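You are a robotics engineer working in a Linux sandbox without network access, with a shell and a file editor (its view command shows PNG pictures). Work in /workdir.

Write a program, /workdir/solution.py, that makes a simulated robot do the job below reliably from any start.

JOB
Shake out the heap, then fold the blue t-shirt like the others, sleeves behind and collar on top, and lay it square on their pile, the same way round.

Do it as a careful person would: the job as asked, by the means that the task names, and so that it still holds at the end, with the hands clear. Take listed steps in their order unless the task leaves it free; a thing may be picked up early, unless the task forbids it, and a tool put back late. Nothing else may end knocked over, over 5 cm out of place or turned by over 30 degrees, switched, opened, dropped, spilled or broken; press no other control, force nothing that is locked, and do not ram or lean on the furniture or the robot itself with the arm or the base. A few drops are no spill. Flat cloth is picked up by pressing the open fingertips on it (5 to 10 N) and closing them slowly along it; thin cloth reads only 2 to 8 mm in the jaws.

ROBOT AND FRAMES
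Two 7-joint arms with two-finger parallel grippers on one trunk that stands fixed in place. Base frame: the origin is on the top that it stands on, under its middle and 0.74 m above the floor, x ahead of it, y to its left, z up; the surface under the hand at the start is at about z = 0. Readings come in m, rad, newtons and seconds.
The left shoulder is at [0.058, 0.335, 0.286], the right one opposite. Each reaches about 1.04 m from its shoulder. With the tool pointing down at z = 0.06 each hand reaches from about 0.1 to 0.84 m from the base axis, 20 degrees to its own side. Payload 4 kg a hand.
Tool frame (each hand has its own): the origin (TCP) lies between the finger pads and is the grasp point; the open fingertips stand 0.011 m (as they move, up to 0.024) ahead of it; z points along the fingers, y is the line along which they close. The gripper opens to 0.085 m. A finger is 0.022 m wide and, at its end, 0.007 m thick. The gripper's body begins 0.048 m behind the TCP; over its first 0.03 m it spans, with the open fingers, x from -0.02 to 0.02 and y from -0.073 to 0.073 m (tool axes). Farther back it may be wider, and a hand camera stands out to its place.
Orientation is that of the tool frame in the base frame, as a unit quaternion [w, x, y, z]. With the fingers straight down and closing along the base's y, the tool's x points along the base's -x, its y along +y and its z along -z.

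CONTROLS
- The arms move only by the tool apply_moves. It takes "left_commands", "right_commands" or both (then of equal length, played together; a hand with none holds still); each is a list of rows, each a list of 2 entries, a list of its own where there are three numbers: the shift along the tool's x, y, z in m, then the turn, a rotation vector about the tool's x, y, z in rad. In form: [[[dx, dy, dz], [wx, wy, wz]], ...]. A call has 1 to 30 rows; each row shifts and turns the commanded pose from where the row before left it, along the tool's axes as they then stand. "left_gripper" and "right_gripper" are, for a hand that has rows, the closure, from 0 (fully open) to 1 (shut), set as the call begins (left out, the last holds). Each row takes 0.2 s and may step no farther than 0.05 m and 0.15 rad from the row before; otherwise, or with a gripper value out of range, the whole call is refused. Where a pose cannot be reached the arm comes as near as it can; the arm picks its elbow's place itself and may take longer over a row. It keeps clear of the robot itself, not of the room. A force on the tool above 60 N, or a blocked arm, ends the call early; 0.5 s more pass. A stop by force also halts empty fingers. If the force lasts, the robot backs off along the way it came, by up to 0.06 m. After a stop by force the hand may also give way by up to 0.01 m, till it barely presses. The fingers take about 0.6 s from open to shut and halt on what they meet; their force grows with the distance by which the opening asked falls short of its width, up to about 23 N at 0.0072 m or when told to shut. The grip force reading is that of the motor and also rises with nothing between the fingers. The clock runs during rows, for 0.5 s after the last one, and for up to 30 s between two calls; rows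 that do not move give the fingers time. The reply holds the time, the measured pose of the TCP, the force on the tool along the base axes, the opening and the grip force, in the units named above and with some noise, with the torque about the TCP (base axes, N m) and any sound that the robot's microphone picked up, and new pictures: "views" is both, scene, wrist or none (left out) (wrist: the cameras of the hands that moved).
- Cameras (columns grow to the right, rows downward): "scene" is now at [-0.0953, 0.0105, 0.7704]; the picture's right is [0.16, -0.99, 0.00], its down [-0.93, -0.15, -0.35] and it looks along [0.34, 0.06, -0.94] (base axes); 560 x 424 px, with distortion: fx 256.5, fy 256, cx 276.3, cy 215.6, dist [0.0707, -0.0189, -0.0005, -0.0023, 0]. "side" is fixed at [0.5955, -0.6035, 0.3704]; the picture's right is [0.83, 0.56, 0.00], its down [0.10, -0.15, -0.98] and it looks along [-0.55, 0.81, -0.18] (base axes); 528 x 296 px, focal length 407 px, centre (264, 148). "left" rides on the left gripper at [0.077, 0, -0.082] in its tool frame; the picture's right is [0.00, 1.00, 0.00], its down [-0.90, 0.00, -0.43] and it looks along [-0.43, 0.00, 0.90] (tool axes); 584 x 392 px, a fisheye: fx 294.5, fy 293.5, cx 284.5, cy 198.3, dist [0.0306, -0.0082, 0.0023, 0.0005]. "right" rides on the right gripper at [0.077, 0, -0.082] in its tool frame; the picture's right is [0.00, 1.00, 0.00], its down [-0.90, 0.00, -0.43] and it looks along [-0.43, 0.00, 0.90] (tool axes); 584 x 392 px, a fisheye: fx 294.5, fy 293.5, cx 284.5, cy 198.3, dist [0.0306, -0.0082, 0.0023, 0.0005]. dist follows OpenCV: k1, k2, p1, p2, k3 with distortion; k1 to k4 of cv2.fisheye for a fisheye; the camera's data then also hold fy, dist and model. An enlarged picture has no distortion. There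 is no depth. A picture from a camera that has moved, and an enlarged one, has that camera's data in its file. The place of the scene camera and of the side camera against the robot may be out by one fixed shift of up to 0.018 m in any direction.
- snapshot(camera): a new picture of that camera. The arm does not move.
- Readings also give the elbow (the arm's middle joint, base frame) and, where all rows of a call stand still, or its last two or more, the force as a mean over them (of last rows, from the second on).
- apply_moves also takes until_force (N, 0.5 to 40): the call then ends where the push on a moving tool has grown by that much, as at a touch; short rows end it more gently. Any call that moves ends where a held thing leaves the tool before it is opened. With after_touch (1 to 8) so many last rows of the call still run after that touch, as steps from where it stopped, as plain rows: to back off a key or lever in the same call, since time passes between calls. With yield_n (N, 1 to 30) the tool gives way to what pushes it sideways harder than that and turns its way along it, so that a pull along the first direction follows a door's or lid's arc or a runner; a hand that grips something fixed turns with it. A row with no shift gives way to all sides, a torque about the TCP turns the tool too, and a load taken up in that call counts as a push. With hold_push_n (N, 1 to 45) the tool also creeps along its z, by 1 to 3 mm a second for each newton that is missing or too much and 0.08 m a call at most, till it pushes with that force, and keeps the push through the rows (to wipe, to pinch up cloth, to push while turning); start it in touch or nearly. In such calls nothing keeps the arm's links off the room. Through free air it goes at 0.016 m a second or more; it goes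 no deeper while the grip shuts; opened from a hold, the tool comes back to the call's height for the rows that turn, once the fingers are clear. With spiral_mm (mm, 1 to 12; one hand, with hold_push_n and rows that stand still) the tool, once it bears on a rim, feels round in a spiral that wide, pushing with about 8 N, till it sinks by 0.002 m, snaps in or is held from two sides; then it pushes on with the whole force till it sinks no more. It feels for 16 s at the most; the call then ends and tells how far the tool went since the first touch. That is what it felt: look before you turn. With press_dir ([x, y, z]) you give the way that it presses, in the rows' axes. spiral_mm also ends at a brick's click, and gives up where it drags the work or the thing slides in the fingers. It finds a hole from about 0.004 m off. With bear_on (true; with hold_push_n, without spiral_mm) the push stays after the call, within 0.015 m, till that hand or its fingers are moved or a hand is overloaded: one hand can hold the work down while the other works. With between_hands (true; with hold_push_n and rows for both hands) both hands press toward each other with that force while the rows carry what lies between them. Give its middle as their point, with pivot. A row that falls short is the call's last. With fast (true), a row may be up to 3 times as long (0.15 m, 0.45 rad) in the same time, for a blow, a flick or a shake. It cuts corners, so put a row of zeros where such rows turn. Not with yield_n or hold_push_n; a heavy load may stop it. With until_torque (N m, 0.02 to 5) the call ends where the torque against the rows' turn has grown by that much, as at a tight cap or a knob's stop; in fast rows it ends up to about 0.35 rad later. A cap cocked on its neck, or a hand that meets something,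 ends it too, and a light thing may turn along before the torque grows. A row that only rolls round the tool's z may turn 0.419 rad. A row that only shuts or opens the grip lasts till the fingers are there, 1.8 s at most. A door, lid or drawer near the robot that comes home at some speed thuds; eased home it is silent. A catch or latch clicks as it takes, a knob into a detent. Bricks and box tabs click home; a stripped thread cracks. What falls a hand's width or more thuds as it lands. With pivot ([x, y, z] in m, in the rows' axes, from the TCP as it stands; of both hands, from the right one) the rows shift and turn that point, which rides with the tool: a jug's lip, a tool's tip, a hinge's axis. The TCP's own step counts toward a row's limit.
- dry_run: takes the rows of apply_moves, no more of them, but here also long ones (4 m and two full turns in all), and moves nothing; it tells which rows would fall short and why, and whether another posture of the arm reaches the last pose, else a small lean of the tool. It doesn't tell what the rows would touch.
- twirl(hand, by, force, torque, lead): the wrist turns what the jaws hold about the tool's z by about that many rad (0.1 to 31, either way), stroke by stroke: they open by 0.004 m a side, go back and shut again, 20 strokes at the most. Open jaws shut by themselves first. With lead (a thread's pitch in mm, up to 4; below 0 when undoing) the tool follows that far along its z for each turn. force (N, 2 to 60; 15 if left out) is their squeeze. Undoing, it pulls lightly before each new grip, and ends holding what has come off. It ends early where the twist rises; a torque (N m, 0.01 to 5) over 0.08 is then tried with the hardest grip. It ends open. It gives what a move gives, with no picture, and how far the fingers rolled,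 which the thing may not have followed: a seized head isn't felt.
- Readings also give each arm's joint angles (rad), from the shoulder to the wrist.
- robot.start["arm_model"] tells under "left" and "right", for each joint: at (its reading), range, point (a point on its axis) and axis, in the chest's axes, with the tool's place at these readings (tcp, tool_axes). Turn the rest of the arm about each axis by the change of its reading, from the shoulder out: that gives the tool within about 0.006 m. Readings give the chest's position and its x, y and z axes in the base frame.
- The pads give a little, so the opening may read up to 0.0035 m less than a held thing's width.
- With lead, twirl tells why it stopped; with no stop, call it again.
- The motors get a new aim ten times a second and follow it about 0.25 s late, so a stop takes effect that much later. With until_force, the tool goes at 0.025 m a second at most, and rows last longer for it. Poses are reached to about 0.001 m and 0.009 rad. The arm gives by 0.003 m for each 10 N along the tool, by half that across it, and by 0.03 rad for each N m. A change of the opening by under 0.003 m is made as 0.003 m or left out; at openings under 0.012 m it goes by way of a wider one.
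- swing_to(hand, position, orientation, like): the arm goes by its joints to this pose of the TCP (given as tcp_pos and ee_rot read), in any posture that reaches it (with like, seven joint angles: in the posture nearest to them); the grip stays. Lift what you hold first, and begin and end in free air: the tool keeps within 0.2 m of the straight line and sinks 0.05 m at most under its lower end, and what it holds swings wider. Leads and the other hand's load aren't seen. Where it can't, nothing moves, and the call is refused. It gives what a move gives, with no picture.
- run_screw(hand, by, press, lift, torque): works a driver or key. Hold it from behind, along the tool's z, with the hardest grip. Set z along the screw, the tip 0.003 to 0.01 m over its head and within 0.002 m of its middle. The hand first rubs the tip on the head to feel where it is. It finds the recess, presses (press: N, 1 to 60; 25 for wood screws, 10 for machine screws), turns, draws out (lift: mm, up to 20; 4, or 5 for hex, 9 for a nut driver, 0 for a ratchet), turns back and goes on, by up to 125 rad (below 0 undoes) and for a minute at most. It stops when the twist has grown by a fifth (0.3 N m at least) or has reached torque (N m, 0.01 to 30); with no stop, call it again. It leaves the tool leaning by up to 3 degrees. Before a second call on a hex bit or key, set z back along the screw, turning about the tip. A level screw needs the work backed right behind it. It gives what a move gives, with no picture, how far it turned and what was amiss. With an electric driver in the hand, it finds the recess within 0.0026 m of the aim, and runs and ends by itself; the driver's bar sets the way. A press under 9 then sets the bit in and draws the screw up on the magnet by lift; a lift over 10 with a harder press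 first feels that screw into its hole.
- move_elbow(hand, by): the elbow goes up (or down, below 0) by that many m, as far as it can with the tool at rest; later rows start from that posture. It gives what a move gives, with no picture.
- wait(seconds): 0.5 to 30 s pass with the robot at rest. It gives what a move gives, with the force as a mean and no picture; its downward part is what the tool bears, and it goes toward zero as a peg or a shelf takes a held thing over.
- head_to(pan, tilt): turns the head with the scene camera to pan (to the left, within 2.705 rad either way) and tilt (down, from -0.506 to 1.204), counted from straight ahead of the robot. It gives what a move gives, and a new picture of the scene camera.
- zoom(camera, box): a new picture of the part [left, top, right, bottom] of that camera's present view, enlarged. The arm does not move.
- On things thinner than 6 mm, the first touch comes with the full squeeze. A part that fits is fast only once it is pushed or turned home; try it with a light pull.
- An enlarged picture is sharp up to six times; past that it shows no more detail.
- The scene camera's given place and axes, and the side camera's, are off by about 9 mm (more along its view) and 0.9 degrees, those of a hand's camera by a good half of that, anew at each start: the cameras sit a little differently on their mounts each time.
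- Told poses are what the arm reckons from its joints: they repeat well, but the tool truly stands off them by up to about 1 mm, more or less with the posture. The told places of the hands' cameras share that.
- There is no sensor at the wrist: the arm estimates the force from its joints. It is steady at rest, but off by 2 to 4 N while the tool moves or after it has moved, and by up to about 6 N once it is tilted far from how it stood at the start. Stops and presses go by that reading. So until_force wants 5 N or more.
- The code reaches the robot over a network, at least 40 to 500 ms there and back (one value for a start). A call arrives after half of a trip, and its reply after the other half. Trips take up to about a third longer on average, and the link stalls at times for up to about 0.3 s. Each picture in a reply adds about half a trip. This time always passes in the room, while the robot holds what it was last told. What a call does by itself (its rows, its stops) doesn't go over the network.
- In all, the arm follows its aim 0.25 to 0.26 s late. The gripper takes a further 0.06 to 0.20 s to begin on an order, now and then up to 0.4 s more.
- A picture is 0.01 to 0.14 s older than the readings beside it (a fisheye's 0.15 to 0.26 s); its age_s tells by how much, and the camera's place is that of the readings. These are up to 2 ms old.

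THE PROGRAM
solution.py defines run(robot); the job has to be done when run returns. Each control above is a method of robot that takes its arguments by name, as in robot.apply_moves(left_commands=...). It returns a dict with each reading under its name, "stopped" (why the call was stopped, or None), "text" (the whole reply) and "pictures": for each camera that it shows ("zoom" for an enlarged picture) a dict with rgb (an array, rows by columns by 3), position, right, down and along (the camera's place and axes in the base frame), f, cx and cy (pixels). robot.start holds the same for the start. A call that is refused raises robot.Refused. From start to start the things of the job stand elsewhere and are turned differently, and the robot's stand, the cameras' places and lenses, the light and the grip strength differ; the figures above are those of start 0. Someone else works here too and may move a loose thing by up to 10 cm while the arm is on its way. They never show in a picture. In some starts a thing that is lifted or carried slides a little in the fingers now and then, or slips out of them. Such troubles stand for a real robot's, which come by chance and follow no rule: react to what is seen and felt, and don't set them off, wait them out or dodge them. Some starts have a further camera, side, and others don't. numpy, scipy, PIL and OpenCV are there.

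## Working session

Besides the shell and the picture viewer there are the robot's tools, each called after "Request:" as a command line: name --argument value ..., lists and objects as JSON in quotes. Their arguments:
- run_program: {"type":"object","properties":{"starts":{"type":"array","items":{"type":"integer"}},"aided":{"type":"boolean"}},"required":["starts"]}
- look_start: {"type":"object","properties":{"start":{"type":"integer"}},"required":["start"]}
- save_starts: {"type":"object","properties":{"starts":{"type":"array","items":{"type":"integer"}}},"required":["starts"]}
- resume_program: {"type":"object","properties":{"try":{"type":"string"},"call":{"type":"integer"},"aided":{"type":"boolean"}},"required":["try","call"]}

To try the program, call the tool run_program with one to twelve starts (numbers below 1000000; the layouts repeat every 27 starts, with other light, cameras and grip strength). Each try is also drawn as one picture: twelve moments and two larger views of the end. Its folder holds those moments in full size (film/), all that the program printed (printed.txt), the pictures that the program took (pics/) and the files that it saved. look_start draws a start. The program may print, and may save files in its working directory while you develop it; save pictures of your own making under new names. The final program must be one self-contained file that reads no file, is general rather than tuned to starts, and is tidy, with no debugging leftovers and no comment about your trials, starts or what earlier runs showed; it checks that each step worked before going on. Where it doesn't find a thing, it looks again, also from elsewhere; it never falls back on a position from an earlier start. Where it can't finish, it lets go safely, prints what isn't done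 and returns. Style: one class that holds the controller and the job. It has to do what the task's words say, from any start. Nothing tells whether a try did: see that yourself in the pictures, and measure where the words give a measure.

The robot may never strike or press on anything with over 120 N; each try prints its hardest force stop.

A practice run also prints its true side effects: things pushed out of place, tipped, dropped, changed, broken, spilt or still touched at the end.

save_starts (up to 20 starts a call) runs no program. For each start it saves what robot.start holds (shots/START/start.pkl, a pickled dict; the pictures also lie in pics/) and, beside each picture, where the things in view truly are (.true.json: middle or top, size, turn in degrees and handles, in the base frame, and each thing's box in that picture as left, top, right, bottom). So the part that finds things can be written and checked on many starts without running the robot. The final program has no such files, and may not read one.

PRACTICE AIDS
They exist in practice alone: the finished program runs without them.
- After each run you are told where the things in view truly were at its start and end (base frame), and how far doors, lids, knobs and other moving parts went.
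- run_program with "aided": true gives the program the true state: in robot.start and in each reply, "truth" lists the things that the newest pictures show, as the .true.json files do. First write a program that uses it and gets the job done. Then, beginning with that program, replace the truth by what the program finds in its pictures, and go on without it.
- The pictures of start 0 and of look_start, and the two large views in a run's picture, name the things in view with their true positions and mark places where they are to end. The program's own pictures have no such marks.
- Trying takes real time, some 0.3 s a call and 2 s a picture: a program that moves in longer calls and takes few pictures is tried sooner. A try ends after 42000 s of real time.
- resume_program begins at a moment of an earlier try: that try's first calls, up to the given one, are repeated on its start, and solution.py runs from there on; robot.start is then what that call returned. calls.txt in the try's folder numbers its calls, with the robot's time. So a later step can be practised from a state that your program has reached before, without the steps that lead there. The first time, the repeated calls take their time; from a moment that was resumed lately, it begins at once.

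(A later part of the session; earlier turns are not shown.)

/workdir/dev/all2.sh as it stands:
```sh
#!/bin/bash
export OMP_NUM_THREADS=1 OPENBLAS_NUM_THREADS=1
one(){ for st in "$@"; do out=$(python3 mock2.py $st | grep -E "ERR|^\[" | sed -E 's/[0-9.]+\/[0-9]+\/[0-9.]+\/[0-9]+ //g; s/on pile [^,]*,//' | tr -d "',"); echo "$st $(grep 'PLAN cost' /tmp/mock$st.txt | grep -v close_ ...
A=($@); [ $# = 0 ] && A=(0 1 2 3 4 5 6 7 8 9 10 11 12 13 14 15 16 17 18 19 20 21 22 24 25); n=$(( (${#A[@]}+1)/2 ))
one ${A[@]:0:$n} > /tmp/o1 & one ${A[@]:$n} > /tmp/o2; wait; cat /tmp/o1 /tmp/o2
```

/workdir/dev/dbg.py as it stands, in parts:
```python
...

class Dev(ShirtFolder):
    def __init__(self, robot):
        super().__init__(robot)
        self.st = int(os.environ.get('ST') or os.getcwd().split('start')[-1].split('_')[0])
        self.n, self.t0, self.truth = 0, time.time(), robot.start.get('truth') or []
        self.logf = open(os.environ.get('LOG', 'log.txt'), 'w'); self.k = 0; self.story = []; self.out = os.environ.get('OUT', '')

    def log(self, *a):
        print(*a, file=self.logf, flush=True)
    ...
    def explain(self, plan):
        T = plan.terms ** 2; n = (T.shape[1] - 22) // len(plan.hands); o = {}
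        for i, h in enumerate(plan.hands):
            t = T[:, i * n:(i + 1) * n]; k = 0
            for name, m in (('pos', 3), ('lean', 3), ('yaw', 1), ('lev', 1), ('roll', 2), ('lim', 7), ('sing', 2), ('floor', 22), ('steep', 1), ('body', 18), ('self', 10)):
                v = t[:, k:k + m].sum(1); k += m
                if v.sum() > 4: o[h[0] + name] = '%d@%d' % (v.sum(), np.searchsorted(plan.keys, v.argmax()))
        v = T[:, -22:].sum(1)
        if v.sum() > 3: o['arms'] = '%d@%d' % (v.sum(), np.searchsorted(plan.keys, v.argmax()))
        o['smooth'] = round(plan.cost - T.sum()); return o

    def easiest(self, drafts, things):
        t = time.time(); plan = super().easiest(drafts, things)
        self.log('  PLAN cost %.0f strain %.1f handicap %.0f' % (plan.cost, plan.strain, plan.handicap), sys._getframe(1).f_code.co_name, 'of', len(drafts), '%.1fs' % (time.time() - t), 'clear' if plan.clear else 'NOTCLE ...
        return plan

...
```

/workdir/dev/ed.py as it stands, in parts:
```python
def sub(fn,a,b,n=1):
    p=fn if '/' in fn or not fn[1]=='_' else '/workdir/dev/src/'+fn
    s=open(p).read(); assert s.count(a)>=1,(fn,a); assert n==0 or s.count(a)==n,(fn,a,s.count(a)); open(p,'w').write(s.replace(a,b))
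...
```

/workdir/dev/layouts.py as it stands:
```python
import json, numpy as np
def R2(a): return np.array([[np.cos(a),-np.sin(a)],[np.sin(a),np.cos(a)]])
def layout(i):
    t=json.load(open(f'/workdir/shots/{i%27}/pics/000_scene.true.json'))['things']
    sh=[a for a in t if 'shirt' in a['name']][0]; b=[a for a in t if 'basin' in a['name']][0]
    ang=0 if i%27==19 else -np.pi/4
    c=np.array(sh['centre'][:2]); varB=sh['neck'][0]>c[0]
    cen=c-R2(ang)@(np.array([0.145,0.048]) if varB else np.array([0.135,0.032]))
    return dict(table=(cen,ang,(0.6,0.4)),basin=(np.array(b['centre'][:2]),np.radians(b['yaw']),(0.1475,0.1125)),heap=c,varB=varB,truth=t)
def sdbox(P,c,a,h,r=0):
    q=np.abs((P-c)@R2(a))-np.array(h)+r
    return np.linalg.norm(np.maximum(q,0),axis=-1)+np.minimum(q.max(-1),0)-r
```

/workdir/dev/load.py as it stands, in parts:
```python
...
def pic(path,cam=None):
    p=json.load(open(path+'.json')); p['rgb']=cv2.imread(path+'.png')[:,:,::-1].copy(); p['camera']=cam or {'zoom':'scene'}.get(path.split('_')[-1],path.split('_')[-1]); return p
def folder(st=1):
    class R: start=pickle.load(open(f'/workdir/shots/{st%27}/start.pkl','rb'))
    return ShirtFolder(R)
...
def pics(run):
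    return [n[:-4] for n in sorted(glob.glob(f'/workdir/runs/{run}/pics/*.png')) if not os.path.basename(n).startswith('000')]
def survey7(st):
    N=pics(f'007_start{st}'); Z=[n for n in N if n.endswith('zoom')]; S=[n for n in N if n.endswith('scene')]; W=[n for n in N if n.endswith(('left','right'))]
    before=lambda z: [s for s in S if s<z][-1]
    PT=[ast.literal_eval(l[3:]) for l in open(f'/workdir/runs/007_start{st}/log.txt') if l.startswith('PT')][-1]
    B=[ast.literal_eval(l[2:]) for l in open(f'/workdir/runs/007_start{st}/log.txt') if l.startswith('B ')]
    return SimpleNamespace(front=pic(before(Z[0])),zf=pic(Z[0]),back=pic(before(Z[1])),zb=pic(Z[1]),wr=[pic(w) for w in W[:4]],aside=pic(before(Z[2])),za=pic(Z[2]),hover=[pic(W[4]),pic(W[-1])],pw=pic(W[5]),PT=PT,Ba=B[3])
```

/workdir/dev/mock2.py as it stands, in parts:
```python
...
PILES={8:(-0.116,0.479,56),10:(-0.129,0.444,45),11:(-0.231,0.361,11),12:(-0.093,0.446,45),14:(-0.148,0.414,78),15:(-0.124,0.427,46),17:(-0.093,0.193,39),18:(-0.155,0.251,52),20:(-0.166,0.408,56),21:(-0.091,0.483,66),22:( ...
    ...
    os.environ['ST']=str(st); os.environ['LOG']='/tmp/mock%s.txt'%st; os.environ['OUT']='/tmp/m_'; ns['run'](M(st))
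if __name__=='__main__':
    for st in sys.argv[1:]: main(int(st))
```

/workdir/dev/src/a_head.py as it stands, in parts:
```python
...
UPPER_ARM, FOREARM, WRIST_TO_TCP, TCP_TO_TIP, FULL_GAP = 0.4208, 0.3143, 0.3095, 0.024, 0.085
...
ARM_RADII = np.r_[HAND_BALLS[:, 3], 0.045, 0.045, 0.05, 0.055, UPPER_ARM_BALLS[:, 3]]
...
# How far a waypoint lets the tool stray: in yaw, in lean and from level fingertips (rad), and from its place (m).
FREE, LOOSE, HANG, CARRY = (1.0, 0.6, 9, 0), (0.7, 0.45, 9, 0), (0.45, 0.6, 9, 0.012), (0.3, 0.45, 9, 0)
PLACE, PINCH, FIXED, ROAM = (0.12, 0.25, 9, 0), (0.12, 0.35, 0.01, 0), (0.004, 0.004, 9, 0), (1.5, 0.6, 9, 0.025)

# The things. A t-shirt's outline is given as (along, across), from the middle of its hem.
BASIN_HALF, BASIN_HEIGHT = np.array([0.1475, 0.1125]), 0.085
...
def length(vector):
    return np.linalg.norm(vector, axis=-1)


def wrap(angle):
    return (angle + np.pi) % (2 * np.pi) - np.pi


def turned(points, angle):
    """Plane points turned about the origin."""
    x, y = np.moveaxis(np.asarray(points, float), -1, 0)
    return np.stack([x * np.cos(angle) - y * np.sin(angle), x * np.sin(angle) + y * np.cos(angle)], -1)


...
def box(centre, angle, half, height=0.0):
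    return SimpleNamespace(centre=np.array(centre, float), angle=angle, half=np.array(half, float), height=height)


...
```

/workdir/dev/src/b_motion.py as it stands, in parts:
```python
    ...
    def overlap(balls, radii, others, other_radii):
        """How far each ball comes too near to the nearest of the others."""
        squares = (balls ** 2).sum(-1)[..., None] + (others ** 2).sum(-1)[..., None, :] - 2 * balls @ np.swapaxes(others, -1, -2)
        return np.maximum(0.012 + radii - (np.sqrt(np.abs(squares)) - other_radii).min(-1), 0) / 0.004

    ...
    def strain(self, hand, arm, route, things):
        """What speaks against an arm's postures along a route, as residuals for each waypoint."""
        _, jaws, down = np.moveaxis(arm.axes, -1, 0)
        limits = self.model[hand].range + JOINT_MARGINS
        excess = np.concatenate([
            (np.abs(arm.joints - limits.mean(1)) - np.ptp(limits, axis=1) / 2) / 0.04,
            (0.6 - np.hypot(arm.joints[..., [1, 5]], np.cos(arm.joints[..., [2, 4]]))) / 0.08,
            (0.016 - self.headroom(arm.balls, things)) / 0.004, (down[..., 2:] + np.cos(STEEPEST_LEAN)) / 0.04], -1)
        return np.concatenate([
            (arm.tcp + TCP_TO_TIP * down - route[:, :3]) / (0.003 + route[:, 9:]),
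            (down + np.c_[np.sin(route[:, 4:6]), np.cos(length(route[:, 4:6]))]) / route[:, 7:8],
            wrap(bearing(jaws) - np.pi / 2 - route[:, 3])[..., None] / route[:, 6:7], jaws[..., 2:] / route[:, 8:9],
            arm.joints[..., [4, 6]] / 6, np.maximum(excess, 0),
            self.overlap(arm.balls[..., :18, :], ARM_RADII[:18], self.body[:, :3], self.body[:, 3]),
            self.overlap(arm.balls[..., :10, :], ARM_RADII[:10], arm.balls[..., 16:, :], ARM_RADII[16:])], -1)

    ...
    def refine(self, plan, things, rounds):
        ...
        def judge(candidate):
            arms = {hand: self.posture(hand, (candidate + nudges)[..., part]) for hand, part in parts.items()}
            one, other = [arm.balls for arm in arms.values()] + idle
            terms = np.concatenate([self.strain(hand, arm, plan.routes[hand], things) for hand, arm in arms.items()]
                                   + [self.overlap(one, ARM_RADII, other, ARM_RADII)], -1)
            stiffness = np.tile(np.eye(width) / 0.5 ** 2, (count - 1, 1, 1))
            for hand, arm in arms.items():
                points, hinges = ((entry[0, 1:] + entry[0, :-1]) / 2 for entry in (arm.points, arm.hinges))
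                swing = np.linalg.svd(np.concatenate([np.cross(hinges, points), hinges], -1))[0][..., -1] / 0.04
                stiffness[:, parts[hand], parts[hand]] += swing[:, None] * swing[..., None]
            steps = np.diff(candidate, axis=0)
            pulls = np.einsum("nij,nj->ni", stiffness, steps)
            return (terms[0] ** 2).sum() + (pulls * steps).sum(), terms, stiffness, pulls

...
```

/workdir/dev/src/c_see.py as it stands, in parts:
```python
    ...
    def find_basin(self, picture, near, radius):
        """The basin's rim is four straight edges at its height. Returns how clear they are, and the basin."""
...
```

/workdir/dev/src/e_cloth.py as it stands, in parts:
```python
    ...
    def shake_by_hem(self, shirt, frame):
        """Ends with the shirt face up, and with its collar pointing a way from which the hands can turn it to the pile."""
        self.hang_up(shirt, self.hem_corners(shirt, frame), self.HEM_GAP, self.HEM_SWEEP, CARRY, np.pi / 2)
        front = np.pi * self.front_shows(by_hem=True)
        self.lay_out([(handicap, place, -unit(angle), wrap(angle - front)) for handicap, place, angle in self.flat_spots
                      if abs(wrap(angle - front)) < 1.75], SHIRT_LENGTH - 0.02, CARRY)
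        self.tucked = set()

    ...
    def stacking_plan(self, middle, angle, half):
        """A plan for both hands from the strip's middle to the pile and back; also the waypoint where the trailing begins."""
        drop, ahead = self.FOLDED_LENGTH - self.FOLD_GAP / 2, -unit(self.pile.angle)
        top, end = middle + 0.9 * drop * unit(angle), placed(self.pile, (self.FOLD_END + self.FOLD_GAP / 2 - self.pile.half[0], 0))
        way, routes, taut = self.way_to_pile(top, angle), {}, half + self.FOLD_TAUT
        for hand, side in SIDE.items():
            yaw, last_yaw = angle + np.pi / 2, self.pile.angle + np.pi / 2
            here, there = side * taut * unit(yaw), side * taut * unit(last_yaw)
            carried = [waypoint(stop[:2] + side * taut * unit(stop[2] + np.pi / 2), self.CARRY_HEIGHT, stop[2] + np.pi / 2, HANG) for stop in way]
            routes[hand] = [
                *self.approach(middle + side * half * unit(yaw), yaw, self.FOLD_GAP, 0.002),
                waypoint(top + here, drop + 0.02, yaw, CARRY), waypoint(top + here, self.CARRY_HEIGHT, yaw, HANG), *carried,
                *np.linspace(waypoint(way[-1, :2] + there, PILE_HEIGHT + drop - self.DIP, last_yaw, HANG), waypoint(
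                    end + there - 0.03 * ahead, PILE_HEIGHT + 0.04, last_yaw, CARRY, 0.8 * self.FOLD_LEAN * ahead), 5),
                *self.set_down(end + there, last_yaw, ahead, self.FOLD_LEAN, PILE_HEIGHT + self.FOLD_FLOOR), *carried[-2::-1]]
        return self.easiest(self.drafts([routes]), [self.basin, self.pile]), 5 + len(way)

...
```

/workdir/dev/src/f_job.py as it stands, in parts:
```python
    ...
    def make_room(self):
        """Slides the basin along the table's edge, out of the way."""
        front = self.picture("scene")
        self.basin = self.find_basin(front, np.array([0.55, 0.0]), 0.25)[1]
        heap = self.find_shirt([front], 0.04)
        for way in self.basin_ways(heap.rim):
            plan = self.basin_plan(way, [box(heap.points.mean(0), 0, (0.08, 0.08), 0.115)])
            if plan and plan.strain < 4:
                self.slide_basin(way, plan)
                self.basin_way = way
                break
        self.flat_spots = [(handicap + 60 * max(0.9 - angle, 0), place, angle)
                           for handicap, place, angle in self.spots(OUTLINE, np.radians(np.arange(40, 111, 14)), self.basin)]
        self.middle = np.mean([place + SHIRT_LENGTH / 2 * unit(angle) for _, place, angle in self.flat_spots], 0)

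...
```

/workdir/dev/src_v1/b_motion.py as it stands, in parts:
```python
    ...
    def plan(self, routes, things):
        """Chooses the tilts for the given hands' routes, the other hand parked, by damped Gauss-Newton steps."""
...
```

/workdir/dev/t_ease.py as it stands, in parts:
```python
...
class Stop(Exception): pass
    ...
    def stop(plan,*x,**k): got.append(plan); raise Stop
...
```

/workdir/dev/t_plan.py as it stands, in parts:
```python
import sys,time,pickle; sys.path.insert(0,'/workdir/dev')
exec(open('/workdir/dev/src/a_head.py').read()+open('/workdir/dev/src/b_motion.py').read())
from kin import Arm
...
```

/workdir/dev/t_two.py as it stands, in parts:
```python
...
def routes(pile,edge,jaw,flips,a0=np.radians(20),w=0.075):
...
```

```bash
cd /workdir/dev; time ./all2.sh | cut -c1-260; grep -h "^basin" /tmp/mock{0,2,20,11,22,1,3,5,19}.txt | sed -E 's/half=.*middle/middle/' | cut -c1-330; ls x*.py; cat x1.py 2>/dev/null | head -60
```

```text
0 bas:6 han:27 lay:23 han:6 lay:23 tuc:25 tuc:13 sta:98 bas:6  short 0 miss 0   LAID 0.42 -0.13 110 [ends hem tuck tuck stack [0.432 0.162] on pile [-0.112 -0.108] [0.097 0.065]]
1 bas:7 han:15 lay:16 han:10 lay:25 tuc:21 tuc:12 sta:70 bas:7  short 0 miss 0   LAID 0.32 -0.18 68 [ends hem tuck tuck stack [0.432 0.162] on pile [-0.125 -0.101] [0.085 0.071]]
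2 bas:7 han:21 lay:23 han:6 lay:22 tuc:25 tuc:13 sta:73 bas:7  short 0 miss 0   LAID 0.42 -0.13 110 [ends hem tuck tuck stack [0.432 0.156] on pile [-0.124 -0.102] [0.086 0.07 ]]
3 bas:5 han:21 lay:19 han:10 lay:24 tuc:33 tuc:21 sta:60 bas:5  short 0 miss 0   LAID 0.17 -0.27 54 [ends hem tuck tuck stack [0.432 0.162] on pile [-0.115 -0.089] [0.095 0.081]]
4 bas:6 han:14 lay:23 han:6 lay:23 tuc:20 tuc:12 sta:142 bas:6  short 0 miss 0   LAID 0.47 -0.18 110 [ends hem tuck tuck stack [0.432 0.162] on pile [-0.117 -0.107] [0.093 0.063]]
5 bas:5 han:16 lay:17 han:10 lay:22 tuc:25 tuc:16 sta:76 bas:5  short 0 miss 0   LAID 0.21 -0.23 54 [ends hem tuck tuck stack [0.432 0.162] on pile [-0.111 -0.096] [0.099 0.076]]
6 bas:5 han:36 lay:27 han:8 lay:32 tuc:16 tuc:10 sta:96 bas:5  short 0 miss 0   LAID 0.40 -0.40 110 [ends hem tuck tuck stack [0.432 0.162] on pile [-0.106 -0.093] [0.104 0.078]]
7 bas:4 han:22 lay:17 han:10 lay:23 tuc:34 tuc:21 sta:71 bas:4  short 0 miss 0   LAID 0.17 -0.27 54 [ends hem tuck tuck stack [0.432 0.162] on pile [-0.112 -0.089] [0.098 0.08 ]]
8 bas:7 han:15 lay:21 han:5 lay:22 tuc:21 tuc:12 sta:75 bas:7  short 0 miss 0   LAID 0.47 -0.18 110 [ends hem tuck tuck stack [0.432 0.156] on pile [-0.13  -0.096] [0.081 0.076]]
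9 bas:5 han:16 lay:17 han:10 lay:22 tuc:25 tuc:17 sta:83 bas:5  short 0 miss 0   LAID 0.21 -0.23 54 [ends hem tuck tuck stack [0.432 0.162] on pile [-0.112 -0.083] [0.098 0.087]]
10 bas:6 han:15 lay:22 han:5 lay:22 tuc:20 tuc:12 sta:68 bas:6  short 0 miss 0   LAID 0.47 -0.18 110 [ends hem tuck tuck stack [0.435 0.162] on pile [-0.124 -0.1  ] [0.084 0.072]]
11 bas:6 han:18 lay:16 han:10 lay:26 tuc:35 tuc:12 sta:75 bas:6  short 0 miss 0   LAID 0.28 -0.19 82 [ends hem tuck tuck stack [0.432 0.162] on pile [-0.106 -0.104] [0.104 0.068]]
12 bas:6 han:14 lay:21 han:5 lay:22 tuc:19 tuc:12 sta:77 bas:6  short 0 miss 0   LAID 0.48 -0.20 110 [ends hem tuck tuck stack [0.432 0.162] on pile [-0.126 -0.099] [0.082 0.073]]
13 bas:6 han:20 lay:18 han:10 lay:24 tuc:34 tuc:21 sta:90 bas:6  short 0 miss 0   LAID 0.17 -0.27 54 [ends hem tuck tuck stack [0.432 0.162] on pile [-0.107 -0.098] [0.103 0.072]]
14 bas:6 han:15 lay:22 han:5 lay:22 tuc:21 tuc:12 sta:58 bas:6  short 0 miss 0   LAID 0.47 -0.18 110 [ends hem tuck tuck stack [0.432 0.156] on pile [-0.127 -0.088] [0.083 0.084]]
15 bas:6 han:16 lay:16 han:10 lay:31 tuc:25 tuc:13 sta:64 bas:6  short 0 miss 0   LAID 0.25 -0.18 68 [ends hem tuck tuck stack [0.432 0.162] on pile [-0.125 -0.099] [0.086 0.073]]
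16 bas:5 han:17 lay:25 han:7 lay:25 tuc:20 tuc:11 sta:58 bas:5  short 0 miss 0   LAID 0.43 -0.28 110 [ends hem tuck tuck stack [0.432 0.162] on pile [-0.115 -0.093] [0.094 0.077]]
17 bas:5 han:15 lay:16 han:10 lay:25 tuc:26 tuc:17 sta:64 bas:5  short 0 miss 0   LAID 0.21 -0.24 54 [ends hem tuck tuck stack [0.432 0.162] on pile [-0.115 -0.087] [0.095 0.083]]
18 bas:5 han:16 lay:23 han:7 lay:26 tuc:19 tuc:11 sta:60 bas:5  short 0 miss 0   LAID 0.43 -0.28 110 [ends hem tuck tuck stack [0.432 0.162] on pile [-0.115 -0.091] [0.094 0.08 ]]
19 bas:8 han:16 lay:16 han:10 lay:24 tuc:16 tuc:13 sta:154 bas:8  short 0 miss 0   LAID 0.30 -0.13 54 [ends hem tuck tuck stack [0.432 0.162] on pile [-0.11  -0.086] [0.101 0.084]]
20 bas:7 han:27 lay:23 han:6 lay:23 tuc:25 tuc:13 sta:62 bas:7  short 0 miss 0   LAID 0.42 -0.13 110 [ends hem tuck tuck stack [0.432 0.156] on pile [-0.124 -0.096] [0.087 0.074]]
21 bas:7 han:14 lay:14 han:10 lay:25 tuc:18 tuc:13 sta:231 bas:7  short 0 miss 2   LAID 0.26 -0.16 54 [ends hem tuck tuck stack [0.432 0.162] on pile [-0.132 -0.09 ] [0.078 0.08 ]]
22 bas:6 han:16 lay:24 han:6 lay:31 tuc:24 tuc:12 sta:70 bas:6  short 0 miss 0   LAID 0.42 -0.20 110 [ends hem tuck tuck stack [0.432 0.162] on pile [-0.115 -0.101] [0.096 0.072]]
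24 bas:4 han:13 lay:24 han:7 lay:26 tuc:19 tuc:11 sta:72 bas:4  short 0 miss 0   LAID 0.43 -0.28 110 [ends hem tuck tuck stack [0.432 0.162] on pile [-0.113 -0.09 ] [0.096 0.081]]
25 bas:6 han:16 lay:17 han:10 lay:33 tuc:27 tuc:13 sta:54 bas:6  short 0 miss 0   LAID 0.25 -0.18 68 [ends hem tuck tuck stack [0.432 0.162] on pile [-0.126 -0.09 ] [0.084 0.08 ]]
basin namespace(centre=array([0.15452482, 0.53905296]), angle=np.float64(-0.7853981633974483), middle [0.36324903 0.04337347] spots [(4, [0.26, -0.16], 54), (16, [0.24, -0.13], 40), (5, [0.29, -0.16], 68), (7, [0.42, -0.13], 110), (9, [0.32, -0.16], 82), (9, [0.35, -0.14], 96)]
basin namespace(centre=array([0.16971111, 0.52323925]), angle=np.float64(-0.7853981633974483), middle [0.3611657  0.04337347] spots [(4, [0.26, -0.16], 54), (16, [0.24, -0.13], 40), (5, [0.29, -0.16], 68), (7, [0.42, -0.13], 110), (9, [0.3, -0.16], 82), (9, [0.35, -0.14], 96)]
basin namespace(centre=array([0.16702482, 0.52655296]), angle=np.float64(-0.7853981633974483), middle [0.36324903 0.04337347] spots [(4, [0.26, -0.16], 54), (16, [0.24, -0.13], 40), (5, [0.29, -0.16], 68), (7, [0.42, -0.13], 110), (9, [0.32, -0.16], 82), (9, [0.35, -0.14], 96)]
basin namespace(centre=array([ 0.2928934 , -0.40086309]), angle=np.float64(0.0), middle [0.3424157  0.00379013] spots [(10, [0.42, -0.2], 110), (13, [0.25, -0.19], 68), (16, [0.24, -0.17], 54), (30, [0.21, -0.15], 40), (20, [0.35, -0.22], 96), (21, [0.28, -0.19], 82)]
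basin namespace(centre=array([ 0.28618019, -0.40743416]), angle=np.float64(0.0), middle [0.3424157 0.0017068] spots [(10, [0.42, -0.2], 110), (13, [0.25, -0.19], 68), (16, [0.24, -0.18], 54), (30, [0.21, -0.15], 40), (20, [0.35, -0.22], 96), (21, [0.28, -0.19], 82)]
basin namespace(centre=array([ 0.25675631, -0.50700018]), angle=np.float64(-0.7853981633974483), middle [0.39033236 0.0142068 ] spots [(3, [0.47, -0.18], 110), (4, [0.32, -0.18], 68), (4, [0.26, -0.16], 54), (16, [0.24, -0.13], 40), (5, [0.4, -0.21], 96), (8, [0.35, -0.19], 82)]
basin namespace(centre=array([ 0.21368525, -0.69192911]), angle=np.float64(-0.7853981633974483), middle [ 0.31949903 -0.11912653] spots [(27, [0.4, -0.32], 110), (50, [0.16, -0.26], 40), (39, [0.17, -0.27], 54), (43, [0.22, -0.29], 68), (45, [0.35, -0.36], 96), (57, [0.3, -0.36], 82)]
basin namespace(centre=array([ 0.25875631, -0.64600018]), angle=np.float64(-0.7853981633974483), middle [ 0.34033236 -0.07120987] spots [(13, [0.43, -0.28], 110), (36, [0.2, -0.23], 40), (25, [0.21, -0.23], 54), (27, [0.23, -0.23], 68), (29, [0.37, -0.29], 96), (36, [0.3, -0.29], 82)]
basin namespace(centre=array([ 0.64 , -0.339]), angle=np.float64(-2.7755575615628914e-17), middle [0.42158236 0.04962347] spots [(12, [0.26, -0.1], 40), (0, [0.3, -0.13], 54), (0, [0.44, -0.17], 96), (0, [0.49, -0.16], 110), (1, [0.39, -0.16], 82), (2, [0.34, -0.13], 68)]
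x1.py
x2.py
x3.py


def trial(f, robot):
    st = f.st
    for hand in HANDS:
        try: f.swing(hand, f.posture(hand, np.array([f.parked(hand, f.here(hand))]), np.zeros((1, 3))))
        except robot.Refused: pass
    f.call('head_to', pan=0.0, tilt=1.05)
    WORK = lifted(np.array([[0.08, 0.3], [0.08, -0.3], [0.5, 0.42], [0.5, -0.42], [0.8, 0]]), 0)
    front = f.picture('scene'); zf = f.enlarged(front, WORK)
    colours, seen, places = f.top_view(zf, box((0.35, 0), 0, (0.35, 0.45)), 0.004, 0.04)
    mask = f.blob(f.blue(colours) & seen); c = places[mask].mean(0); f.log('heap', c)
    routes = {h: [waypoint(c + [0.06, 0.15 * SIDE[h]], 0.21, np.pi, CARRY), waypoint(c + [0.12, 0.17 * SIDE[h]], 0.29, np.pi + 0.92 * np.pi * SIDE[h], CARRY)] for h in HANDS}
    routes = {h: [f.parked(h, r[0]), *r, f.parked(h, r[-1])] for h, r in routes.items()}
    plan = f.plan(routes, []); f.log('view cost', plan.cost)
    for h in HANDS: f.swing(h, plan.arms[h])
    for k in (1, 2):
        f.follow(plan, k - 1, k); f.call('wait', seconds=0.5)
        for h in HANDS: f.picture(h)
    f.follow(plan, 2, 3)
    f.call('head_to', pan=2.0, tilt=1.2)
    back = f.picture('scene')
    tb, ts = f.thing('basin'), f.thing('blue t')
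    ang = 0 if st % 27 == 19 else -np.pi / 4; cs = np.array(ts['centre'][:2])
    f.table = box(cs - turned([0.145, 0.048] if ts['neck'][0] > cs[0] else [0.135, 0.032], ang), ang, (0.6, 0.4))
    f.pile = f.find_pile(back); f.log('pile', f.pile); f.log('PT', [t for t in f.truth if 'folded' in t['name']])
    f.enlarged(back, lifted(np.vstack([box_corners(box(f.pile.centre, 0, (0.2, 0.2))), [0.1, 0.15]]), 0))
    f.call('head_to', pan=0.0, tilt=1.05)
    f.basin = home = box(tb['centre'][:2], np.radians(tb['yaw']), BASIN_HALF, BASIN_HEIGHT)
    heap = cs + turned(unit(np.arange(0, 6.28, 0.2)) * [0.078, 0.11], ang + np.pi / 4); hbox = box(cs, ang + np.pi / 4, (0.06, 0.08), 0.115)
    def dry(plan, last):
        rows = {}
        for h, a in plan.arms.items():
            P = [f.pose(h)] + [(a.tcp[i], Rotation.from_matrix(a.axes[i])) for i in range(1, plan.keys[last] + 1)]
            rows[h + '_commands'] = [[R0.inv().apply(p - p0).tolist(), (R0.inv() * R).as_rotvec().tolist()] for (p0, R0), (p, R) in zip(P, P[1:])][:30]
        try: f.call('dry_run', **rows)
        except robot.Refused: pass
    def slide(way):
        plan = f.basin_plan(way, [hbox]); f.log('basin plan', plan.hands, plan.cost, [(b.centre.round(3), round(b.angle, 2)) for b in way]); h = plan.hands[0]; n = len(plan.keys)
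        f.swing(h, plan.arms[h]); dry(plan, n - 1)
        f.follow(plan, 0, 1, gap=0.05); f.call('snapshot', camera=h); f.call('snapshot', camera='scene')
        f.follow(plan, 1, 2, step=0.03)
        f.move({h: []}, rest=1, gap=0)
        f.log('B', f.thing('basin'))
        for k in range(2, n - 3):
            f.follow(plan, k, k + 1, step=0.03, views='scene'); f.log('B', f.thing('basin'))
        f.follow(plan, n - 3, n - 1, gap=0.035, rest=3)
        p = f.picture('scene'); f.enlarged(p, lifted(box_corners(box(way[-1].centre, 0, (0.25, 0.25))), 0.04)); tb = f.thing('basin'); f.log('B', tb)
        f.basin = box(tb['centre'][:2], way[-1].angle + wrap(2 * (np.radians(tb['yaw']) - way[-1].angle)) / 2, BASIN_HALF, BASIN_HEIGHT)
        print('basin err', (f.basin.centre - way[-1].centre).round(3), round(f.basin.angle - way[-1].angle, 2))
    way = next(w for w in f.basin_ways(heap) if (p := f.basin_plan(w, [hbox])) and p.cost < 15)
    slide(way)
    P = np.array(sorted([p[:2] for p in ts['own_corners'][2:]], key=lambda p: -p[1])); d = (P[0] - P[1]) / length(P[0] - P[1]); P = P + 0.015 * np.array([-d, d])
    plan = f.plans([{h: [waypoint(p, 0.16, bearing(d), CARRY), waypoint(p, 0.004, bearing(d), PINCH)] for h, p in zip(HANDS, P)}], [f.basin], back=False)[0]
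    f.log('heap plan', plan.cost)
    f.move({h: [] for h in HANDS}, rest=1, gap=0.035)
    for h in HANDS: f.swing(h, plan.arms[h])
    dry(plan, 2)
    packet = box((0.46, -0.05), st * 1.0, (0.107, 0.09))
    choices = f.pile_routes(packet)
real	4m8.007s
user	7m27.337s
sys	0m8.977s
```

```bash
cd /workdir/dev; cat x3.py; grep "stacking_plan" /tmp/mock{4,19,21,0,6,13}.txt | cut -c1-250; grep MISS /tmp/mock21.txt
```

```text
def trial(f, robot):
    f.park(); views = [f.turn_head(FRONT_VIEW)]
    for pan in (2.0, -2.0, 1.0, -1.0, 2.7):
        f.pile_view = dict(pan=pan, tilt=1.2); views.append(f.turn_head(f.pile_view)); f.table = f.find_table(views); f.pile = f.find_pile(views[-1])
        if f.pile: break
    f.call('wait', seconds=0.5); t = f.thing('yellow'); f.log('table', f.table, 'pile', f.pile, t)
    print('PILE', f.st % 27, f.pile.centre.round(3), round(np.degrees(f.pile.angle)), t and t['centre'])
    f.basin = box((0.26, -0.9), 0, BASIN_HALF, 0.085)
    plan, over = f.stacking_plan(np.array([0.36, 0.0]), np.radians(98 if f.st % 2 else 45), 0.074)
    f.log(plan.keys, over)
    probes = []
    def probe(hand, target, name):
        p, R = f.pose(hand); d = np.r_[np.array(target) - p[:2], 0]; d /= length(d)
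        rows = [[R.inv().apply(d * 0.005).tolist(), [0, 0, 0]]] * 30
        r = robot.dry_run(**{hand + '_commands': rows}); f.log('PROBE', name, hand, r['text'][:700])
        probes.append(dict(name=name, hand=hand, d=d, q={h: f.joints(h) for h in HANDS}, text=r['text']))
        pickle.dump(probes, open('probes.pkl', 'wb'))
    for h, a in plan.arms.items(): f.swing(h, a, plan.keys[5])
    f.move({h: [] for h in HANDS}, rest=1, gap=0.008)
    for k in range(5, len(plan.keys) - 1):
        f.follow(plan, k, k + 1, **(dict(views='scene') if k in (over - 1, over, over + 2) else {}))
        if k < over + 3 and (k >= over - 2):
            probe('right', (0.06, 0.335), 'col%d' % (k + 1 - over)); probe('right', (0, 0), 'mast%d' % (k + 1 - over))
        if k in (5, over + 2): probe('left', f.pose('right')[0][:2], 'hands'); probe('left', (0.06, 0.335), 'own')
    print('through', round(plan.cost))
/tmp/mock4.txt:  PLAN cost 142 strain 20.6 handicap 0 stacking_plan of 4 6.3s clear {'llean': '9@17', 'rpos': '36@12', 'rlean': '35@18', 'ryaw': '7@13', 'arms': '5@13', 'smooth': 38}
/tmp/mock19.txt:  PLAN cost 154 strain 63.6 handicap 0 stacking_plan of 4 5.7s clear {'llean': '12@15', 'lyaw': '5@17', 'rlean': '46@16', 'rlim': '6@16', 'arms': '11@16', 'smooth': 50}
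/tmp/mock21.txt:  PLAN cost 231 strain 60.3 handicap 0 stacking_plan of 2 4.9s clear {'llean': '10@16', 'lroll': '4@1', 'rpos': '64@11', 'rlean': '20@11', 'ryaw': '23@11', 'rsteep': '17@11', 'rbody': '8@13', 'arms': '10@11', 'smooth': 65}
/tmp/mock0.txt:  PLAN cost 98 strain 16.3 handicap 0 stacking_plan of 4 7.4s clear {'llean': '9@18', 'rlean': '40@18', 'smooth': 31}
/tmp/mock6.txt:  PLAN cost 96 strain 22.4 handicap 0 stacking_plan of 4 4.3s clear {'llean': '5@16', 'rlean': '55@16', 'smooth': 23}
/tmp/mock13.txt:  PLAN cost 90 strain 18.9 handicap 0 stacking_plan of 4 3.8s clear {'llean': '7@4', 'lroll': '4@1', 'rlean': '48@16', 'smooth': 24}
  MISS 0.000 drift 1.98 {'left': [2.8, 0.5, -0.6, 2.4, 0.1, 0.4, 0.1], 'right': [1.7, 0.8, -0.0, 1.6, 0.1, 0.2, 1.0]}
  MISS 0.000 drift 1.92 {'left': [2.7, 0.4, -0.6, 2.3, 0.1, 0.5, 0.1], 'right': [1.7, 0.8, -0.1, 1.6, 0.1, 0.2, 1.0]}
```

```bash
cd /workdir/dev; python3 - <<'E'
from ed import *
sub('b_motion.py','''            (arm.tcp + TCP_TO_TIP * down - route[:, :3]) / (0.003 + route[:, 9:]),
''','''            (arm.tcp + TCP_TO_TIP * down - route[:, :3]) / (0.003 + route[:, 9:] * (1, 1, 0.3)),
''')
sub('b_motion.py','''            terms = np.concatenate([self.strain(hand, arm, plan.routes[hand], things) for hand, arm in arms.items()]
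                                   + [self.overlap(one, ARM_RADII, other, ARM_RADII)], -1)
''','''            misses = [arm.tcp + TCP_TO_TIP * arm.axes[..., 2] - plan.routes[hand][:, :3] for hand, arm in arms.items()]
            terms = np.concatenate([self.strain(hand, arm, plan.routes[hand], things) for hand, arm in arms.items()]
                                   + [(misses[0] - misses[-1]) / 0.015, self.overlap(one, ARM_RADII, other, ARM_RADII)], -1)
''')
sub('dbg.py','n = (T.shape[1] - 22)','n = (T.shape[1] - 25)')
sub('a_head.py','(0.45, 0.6, 9, 0.012), (0.3','(0.45, 0.6, 9, 0.012), (0.3')
sub('a_head.py','(1.5, 0.6, 9, 0.025)','(1.5, 0.6, 9, 0.025)\nTHREAD = (0.45, 0.6, 9, 0.04)')
sub('e_cloth.py','self.CARRY_HEIGHT, stop[2] + np.pi / 2, HANG) for stop in way]','self.CARRY_HEIGHT, stop[2] + np.pi / 2, THREAD) for stop in way]')
sub('e_cloth.py','if abs(wrap(angle - front)) < 1.75]','if abs(wrap(angle - front)) < 2]')
sub('f_job.py','np.arange(40, 111, 14)','np.arange(40, 125, 14)')
E
cat t_ease.py | head -40; cat > t_st.py <<'E'
import os; os.environ['OMP_NUM_THREADS']='1'
from load import *
from mock2 import PILES
exec(open('dbg.py').read().split('def run')[0].replace('class Dev','class Dev0'))
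def make(st):
    f=folder(st); L=layout(st); f.table=box(*L['table']); x,y,a=PILES[st]; f.pile=box((x,y),np.radians(a),(0.11,0.089),0.04); f.basin=box((0.26,-0.9),0,BASIN_HALF,0.085); return f
if __name__=='__main__':
  for st in map(int,sys.argv[1].split(',')):
    for ang in (60,110):
        f=make(st); t=time.time(); plan,over=f.stacking_plan(np.array([0.38,0.02]),np.radians(ang),0.066)
        dev={h:(a.tcp+TCP_TO_TIP*a.axes[...,2]-plan.routes[h][:,:3]) for h,a in plan.arms.items()}
        print(st,ang,'cost %.0f'%plan.cost,'%.1fs'%(time.time()-t),plan.clear,'over',over,Dev0.explain(f,plan),'max dev',[length(d).max().round(3) for d in dev.values()],'at trail',[turned(d[plan.keys[over+1],:2],-f.pile.angle).round(3) for d in dev.values()])
E
python3 t_st.py 4,21,19 & python3 t_st.py 0,6,13,8 > /tmp/o2; wait; cat /tmp/o2
```

```text
from load import *
import sys
def setq(f,Q):
    s=dict(f.state)
    for h,q in Q.items():
        a=f.posture(h,q); x=Rotation.from_matrix(a.axes).as_quat(); s[h+'_joint angles']=q; s[h+'_tcp_pos']=a.tcp; s[h+'_ee_rot']=np.roll(x,1)
    f.state=s
class Stop(Exception): pass
def grab(f,fn,*a):
    got=[]
    def stop(plan,*x,**k): got.append(plan); raise Stop
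    f.follow=f.pinch=stop
    try: fn(*a)
    except Stop: pass
    return got[0]
def gaps(f,plan):
    A=plan.arms; D=length(A['left'].balls[:,:,None]-A['right'].balls[:,None])-ARM_RADII[:,None]-ARM_RADII
    B=min((length(A[h].balls[:,:18,None]-f.body[:,:3])-ARM_RADII[:18,None]-f.body[:,3]).min() for h in HANDS)
    return min(D[:,18:].min(),D[:,:,18:].min()),B
def fake(f,poly):
    steps=np.arange(-0.78,0.78+CELL/2,CELL); places=np.stack(np.meshgrid(steps,steps),-1)
    m=np.zeros(places.shape[:2],np.uint8); cv2.fillPoly(m,[np.round((poly+0.78)/CELL).astype(np.int32)],1)
    return SimpleNamespace(points=places[m>0],rim=along_edges(poly,300))
if __name__=='__main__':
  f=folder(1); f.basin=box((2,2),0,BASIN_HALF,0.085); f.pile=box((-0.128,0.451),0.75,(0.11,0.089),0.04); f.middle=np.array([0.36,0.03]); f.tucked=set()
  hang=f.hanging_plan(np.array([[0.25,0.13],[0.25,-0.13]]),0.038,0.004,CARRY,np.pi/2)
  for ang in eval(sys.argv[1]):
    a=np.radians(ang)
    for cx,cy in [(0.31,0.04),(0.31,-0.06),(0.36,0.1),(0.36,0.03),(0.36,-0.06),(0.36,-0.14),(0.42,0.03),(0.42,-0.06),(0.42,-0.14)]:
        place=np.array([cx,cy])-0.215*unit(a); o=[]
        for front in (0,np.pi):
            if abs(wrap(a-front))>1.8: continue
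            setq(f,{h:hang.arms[h].joints[-1] for h in HANDS})
            p=grab(f,f.lay_out,[(0,place,-unit(a),wrap(a-front))],SHIRT_LENGTH-0.02,CARRY,f.HEM_LEAN); o.append('lay%d %3.0f %.3f %.3f'%(front>0,p.cost,*gaps(f,p)))
        for side in (1,-1):
            fr=box(place,a,(0,0)); fr.spread=(side,); p=grab(f,f.tuck,fake(f,placed(fr,OUTLINE)),fr); o.append('tuck %3.0f %.3f %.3f'%(p.cost,*gaps(f,p)))
        print(ang,(cx,cy),' | '.join(o),flush=True)
4 60 cost 188 7.2s True over 10 {'lpos': '8@12', 'llean': '11@16', 'lroll': '4@1', 'rpos': '47@12', 'rlean': '35@17', 'ryaw': '7@11', 'arms': '10@12', 'smooth': 46} max dev [np.float64(0.039), np.float64(0.068)] at trail [array([-0.022,  0.008]), array([-0.043,  0.016])]
4 110 cost 173 6.9s True over 11 {'lpos': '6@13', 'llean': '9@17', 'rpos': '37@13', 'rlean': '37@18', 'ryaw': '5@13', 'arms': '9@13', 'smooth': 48} max dev [np.float64(0.037), np.float64(0.066)] at trail [array([-0.01,  0.01]), array([-0.02,  0.02])]
21 60 cost 225 5.2s True over 9 {'lpos': '5@9', 'llean': '9@4', 'lroll': '4@2', 'rpos': '19@9', 'rlean': '23@15', 'ryaw': '68@11', 'rsteep': '8@11', 'rbody': '11@14', 'smooth': 62} max dev [np.float64(0.084), np.float64(0.096)] at trail [array([ 0.   , -0.002]), array([ 0.001, -0.004])]
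21 110 cost 186 5.6s True over 10 {'llean': '7@16', 'rpos': '19@12', 'rlean': '22@12', 'ryaw': '27@12', 'rroll': '4@1', 'rsteep': '20@12', 'rbody': '5@14', 'arms': '5@12', 'smooth': 64} max dev [np.float64(0.015), np.float64(0.033)] at trail [array([ 0.   , -0.002]), array([ 0.001, -0.004])]
19 60 cost 150 5.1s True over 9 {'llean': '12@17', 'lyaw': '5@17', 'rlean': '46@16', 'rroll': '4@14', 'rlim': '6@16', 'arms': '8@16', 'smooth': 51} max dev [np.float64(0.006), np.float64(0.007)] at trail [array([-0.001, -0.   ]), array([-0.001, -0.   ])]
19 110 cost 152 7.0s True over 10 {'llean': '11@16', 'rlean': '48@17', 'rlim': '7@17', 'rsteep': '8@17', 'arms': '10@17', 'smooth': 46} max dev [np.float64(0.006), np.float64(0.006)] at trail [array([-0., -0.]), array([-0., -0.])]
0 60 cost 81 7.1s True over 10 {'llean': '10@4', 'lroll': '4@3', 'rlean': '27@17', 'smooth': 31} max dev [np.float64(0.011), np.float64(0.012)] at trail [array([-0.004,  0.003]), array([-0.008,  0.006])]
0 110 cost 73 5.4s True over 11 {'llean': '8@18', 'rlean': '26@18', 'smooth': 28} max dev [np.float64(0.011), np.float64(0.012)] at trail [array([-0.004,  0.003]), array([-0.008,  0.006])]
6 60 cost 103 4.8s True over 8 {'llean': '8@15', 'lroll': '5@3', 'rlean': '57@15', 'rroll': '4@10', 'smooth': 24} max dev [np.float64(0.005), np.float64(0.006)] at trail [array([ 0., -0.]), array([ 0., -0.])]
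6 110 cost 99 4.4s True over 9 {'llean': '6@16', 'rlean': '58@16', 'smooth': 23} max dev [np.float64(0.004), np.float64(0.006)] at trail [array([-0.,  0.]), array([-0.   , -0.001])]
13 60 cost 95 4.2s True over 9 {'llean': '8@4', 'lroll': '4@1', 'rlean': '49@16', 'smooth': 26} max dev [np.float64(0.003), np.float64(0.003)] at trail [array([-0.,  0.]), array([ 0.   , -0.001])]
13 110 cost 95 5.6s True over 10 {'llean': '6@17', 'rlean': '52@17', 'smooth': 25} max dev [np.float64(0.004), np.float64(0.003)] at trail [array([-0.,  0.]), array([ 0., -0.])]
8 60 cost 80 7.1s True over 9 {'llean': '10@4', 'lroll': '4@1', 'rlean': '18@16', 'smooth': 40} max dev [np.float64(0.009), np.float64(0.009)] at trail [array([-0.001, -0.001]), array([-0.001, -0.001])]
8 110 cost 73 6.8s True over 10 {'llean': '8@16', 'rlean': '17@17', 'smooth': 36} max dev [np.float64(0.008), np.float64(0.009)] at trail [array([-0.001, -0.001]), array([-0.001, -0.001])]
```

```bash
cd /workdir/dev; cat > t_b2.py <<'E'
from load import *
ims=[]
for st in (27,34,36,127,52,33):
    S=survey7(st); f=folder(st); L=layout(st); f.table=box(*L['table']); home=L['basin'][0]; aside=np.array(S.Ba['centre'][:2])
    N=pics(f'007_start{st}'); W=[n for n in N if n.endswith(('left','right'))]; hs=pic(next(n for n in N if n>W[4] and n.endswith('scene')))
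    o=[]
    for name,p,near,truth,r in (('front',S.front,(0.55,0),home,0.25),('hover-scene',hs,home+0.05,home,0.12),('aside',S.aside,aside+0.05,aside,0.12),('hoverhand',S.hover[0],home+0.05,home,0.12),('hoverhand2',S.hover[1],aside+0.05,aside,0.12),('NEG',S.aside,home,home,0.1),('NEG2',S.front,aside,aside,0.1)):
        t=time.time()
        try: sc,b=f.find_basin(p,np.array(near),r); o.append('%s %.4f e%.3f'%(name,sc,length(b.centre-truth)))
        except Exception as e: o.append(name+' ERR')
    print(st,' | '.join(o),'%.1fs'%(time.time()-t))
    ims.append(np.hstack([cv2.resize(p['rgb'],(400,290))[:,:,::-1] for p in (hs,S.aside,S.hover[0],S.hover[1])]))
cv2.imwrite('/tmp/a.png',np.vstack(ims[:4]))
E
python3 t_b2.py 2>&1 | grep -v Warn
```

```text
27 front 0.0341 e0.012 | hover-scene 0.0348 e0.010 | aside 0.0158 e0.055 | hoverhand 0.0143 e0.001 | hoverhand2 0.0172 e0.043 | NEG 0.0138 e0.058 | NEG2 0.0075 e0.115 0.1s
34 front 0.0255 e0.039 | hover-scene 0.0256 e0.040 | aside 0.0089 e0.033 | hoverhand 0.0176 e0.005 | hoverhand2 0.0140 e0.082 | NEG 0.0138 e0.035 | NEG2 0.0075 e0.128 0.2s
36 front 0.0369 e0.011 | hover-scene 0.0369 e0.011 | aside 0.0121 e0.065 | hoverhand 0.0121 e0.061 | hoverhand2 0.0219 e0.003 | NEG 0.0126 e0.071 | NEG2 0.0095 e0.143 0.1s
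127 front 0.0317 e0.022 | hover-scene 0.0312 e0.023 | aside 0.0287 e0.017 | hoverhand 0.0191 e0.046 | hoverhand2 0.0207 e0.045 | NEG 0.0129 e0.001 | NEG2 0.0194 e0.090 0.1s
52 front 0.0273 e0.036 | hover-scene 0.0284 e0.036 | aside 0.0182 e0.038 | hoverhand 0.0232 e0.043 | hoverhand2 0.0172 e0.035 | NEG 0.0137 e0.035 | NEG2 0.0108 e0.103 0.2s
33 front 0.0400 e0.017 | hover-scene 0.0292 e0.044 | aside 0.0064 e0.180 | hoverhand 0.0212 e0.001 | hoverhand2 0.0218 e0.003 | NEG 0.0141 e0.052 | NEG2 0.0065 e0.142 0.2s
```

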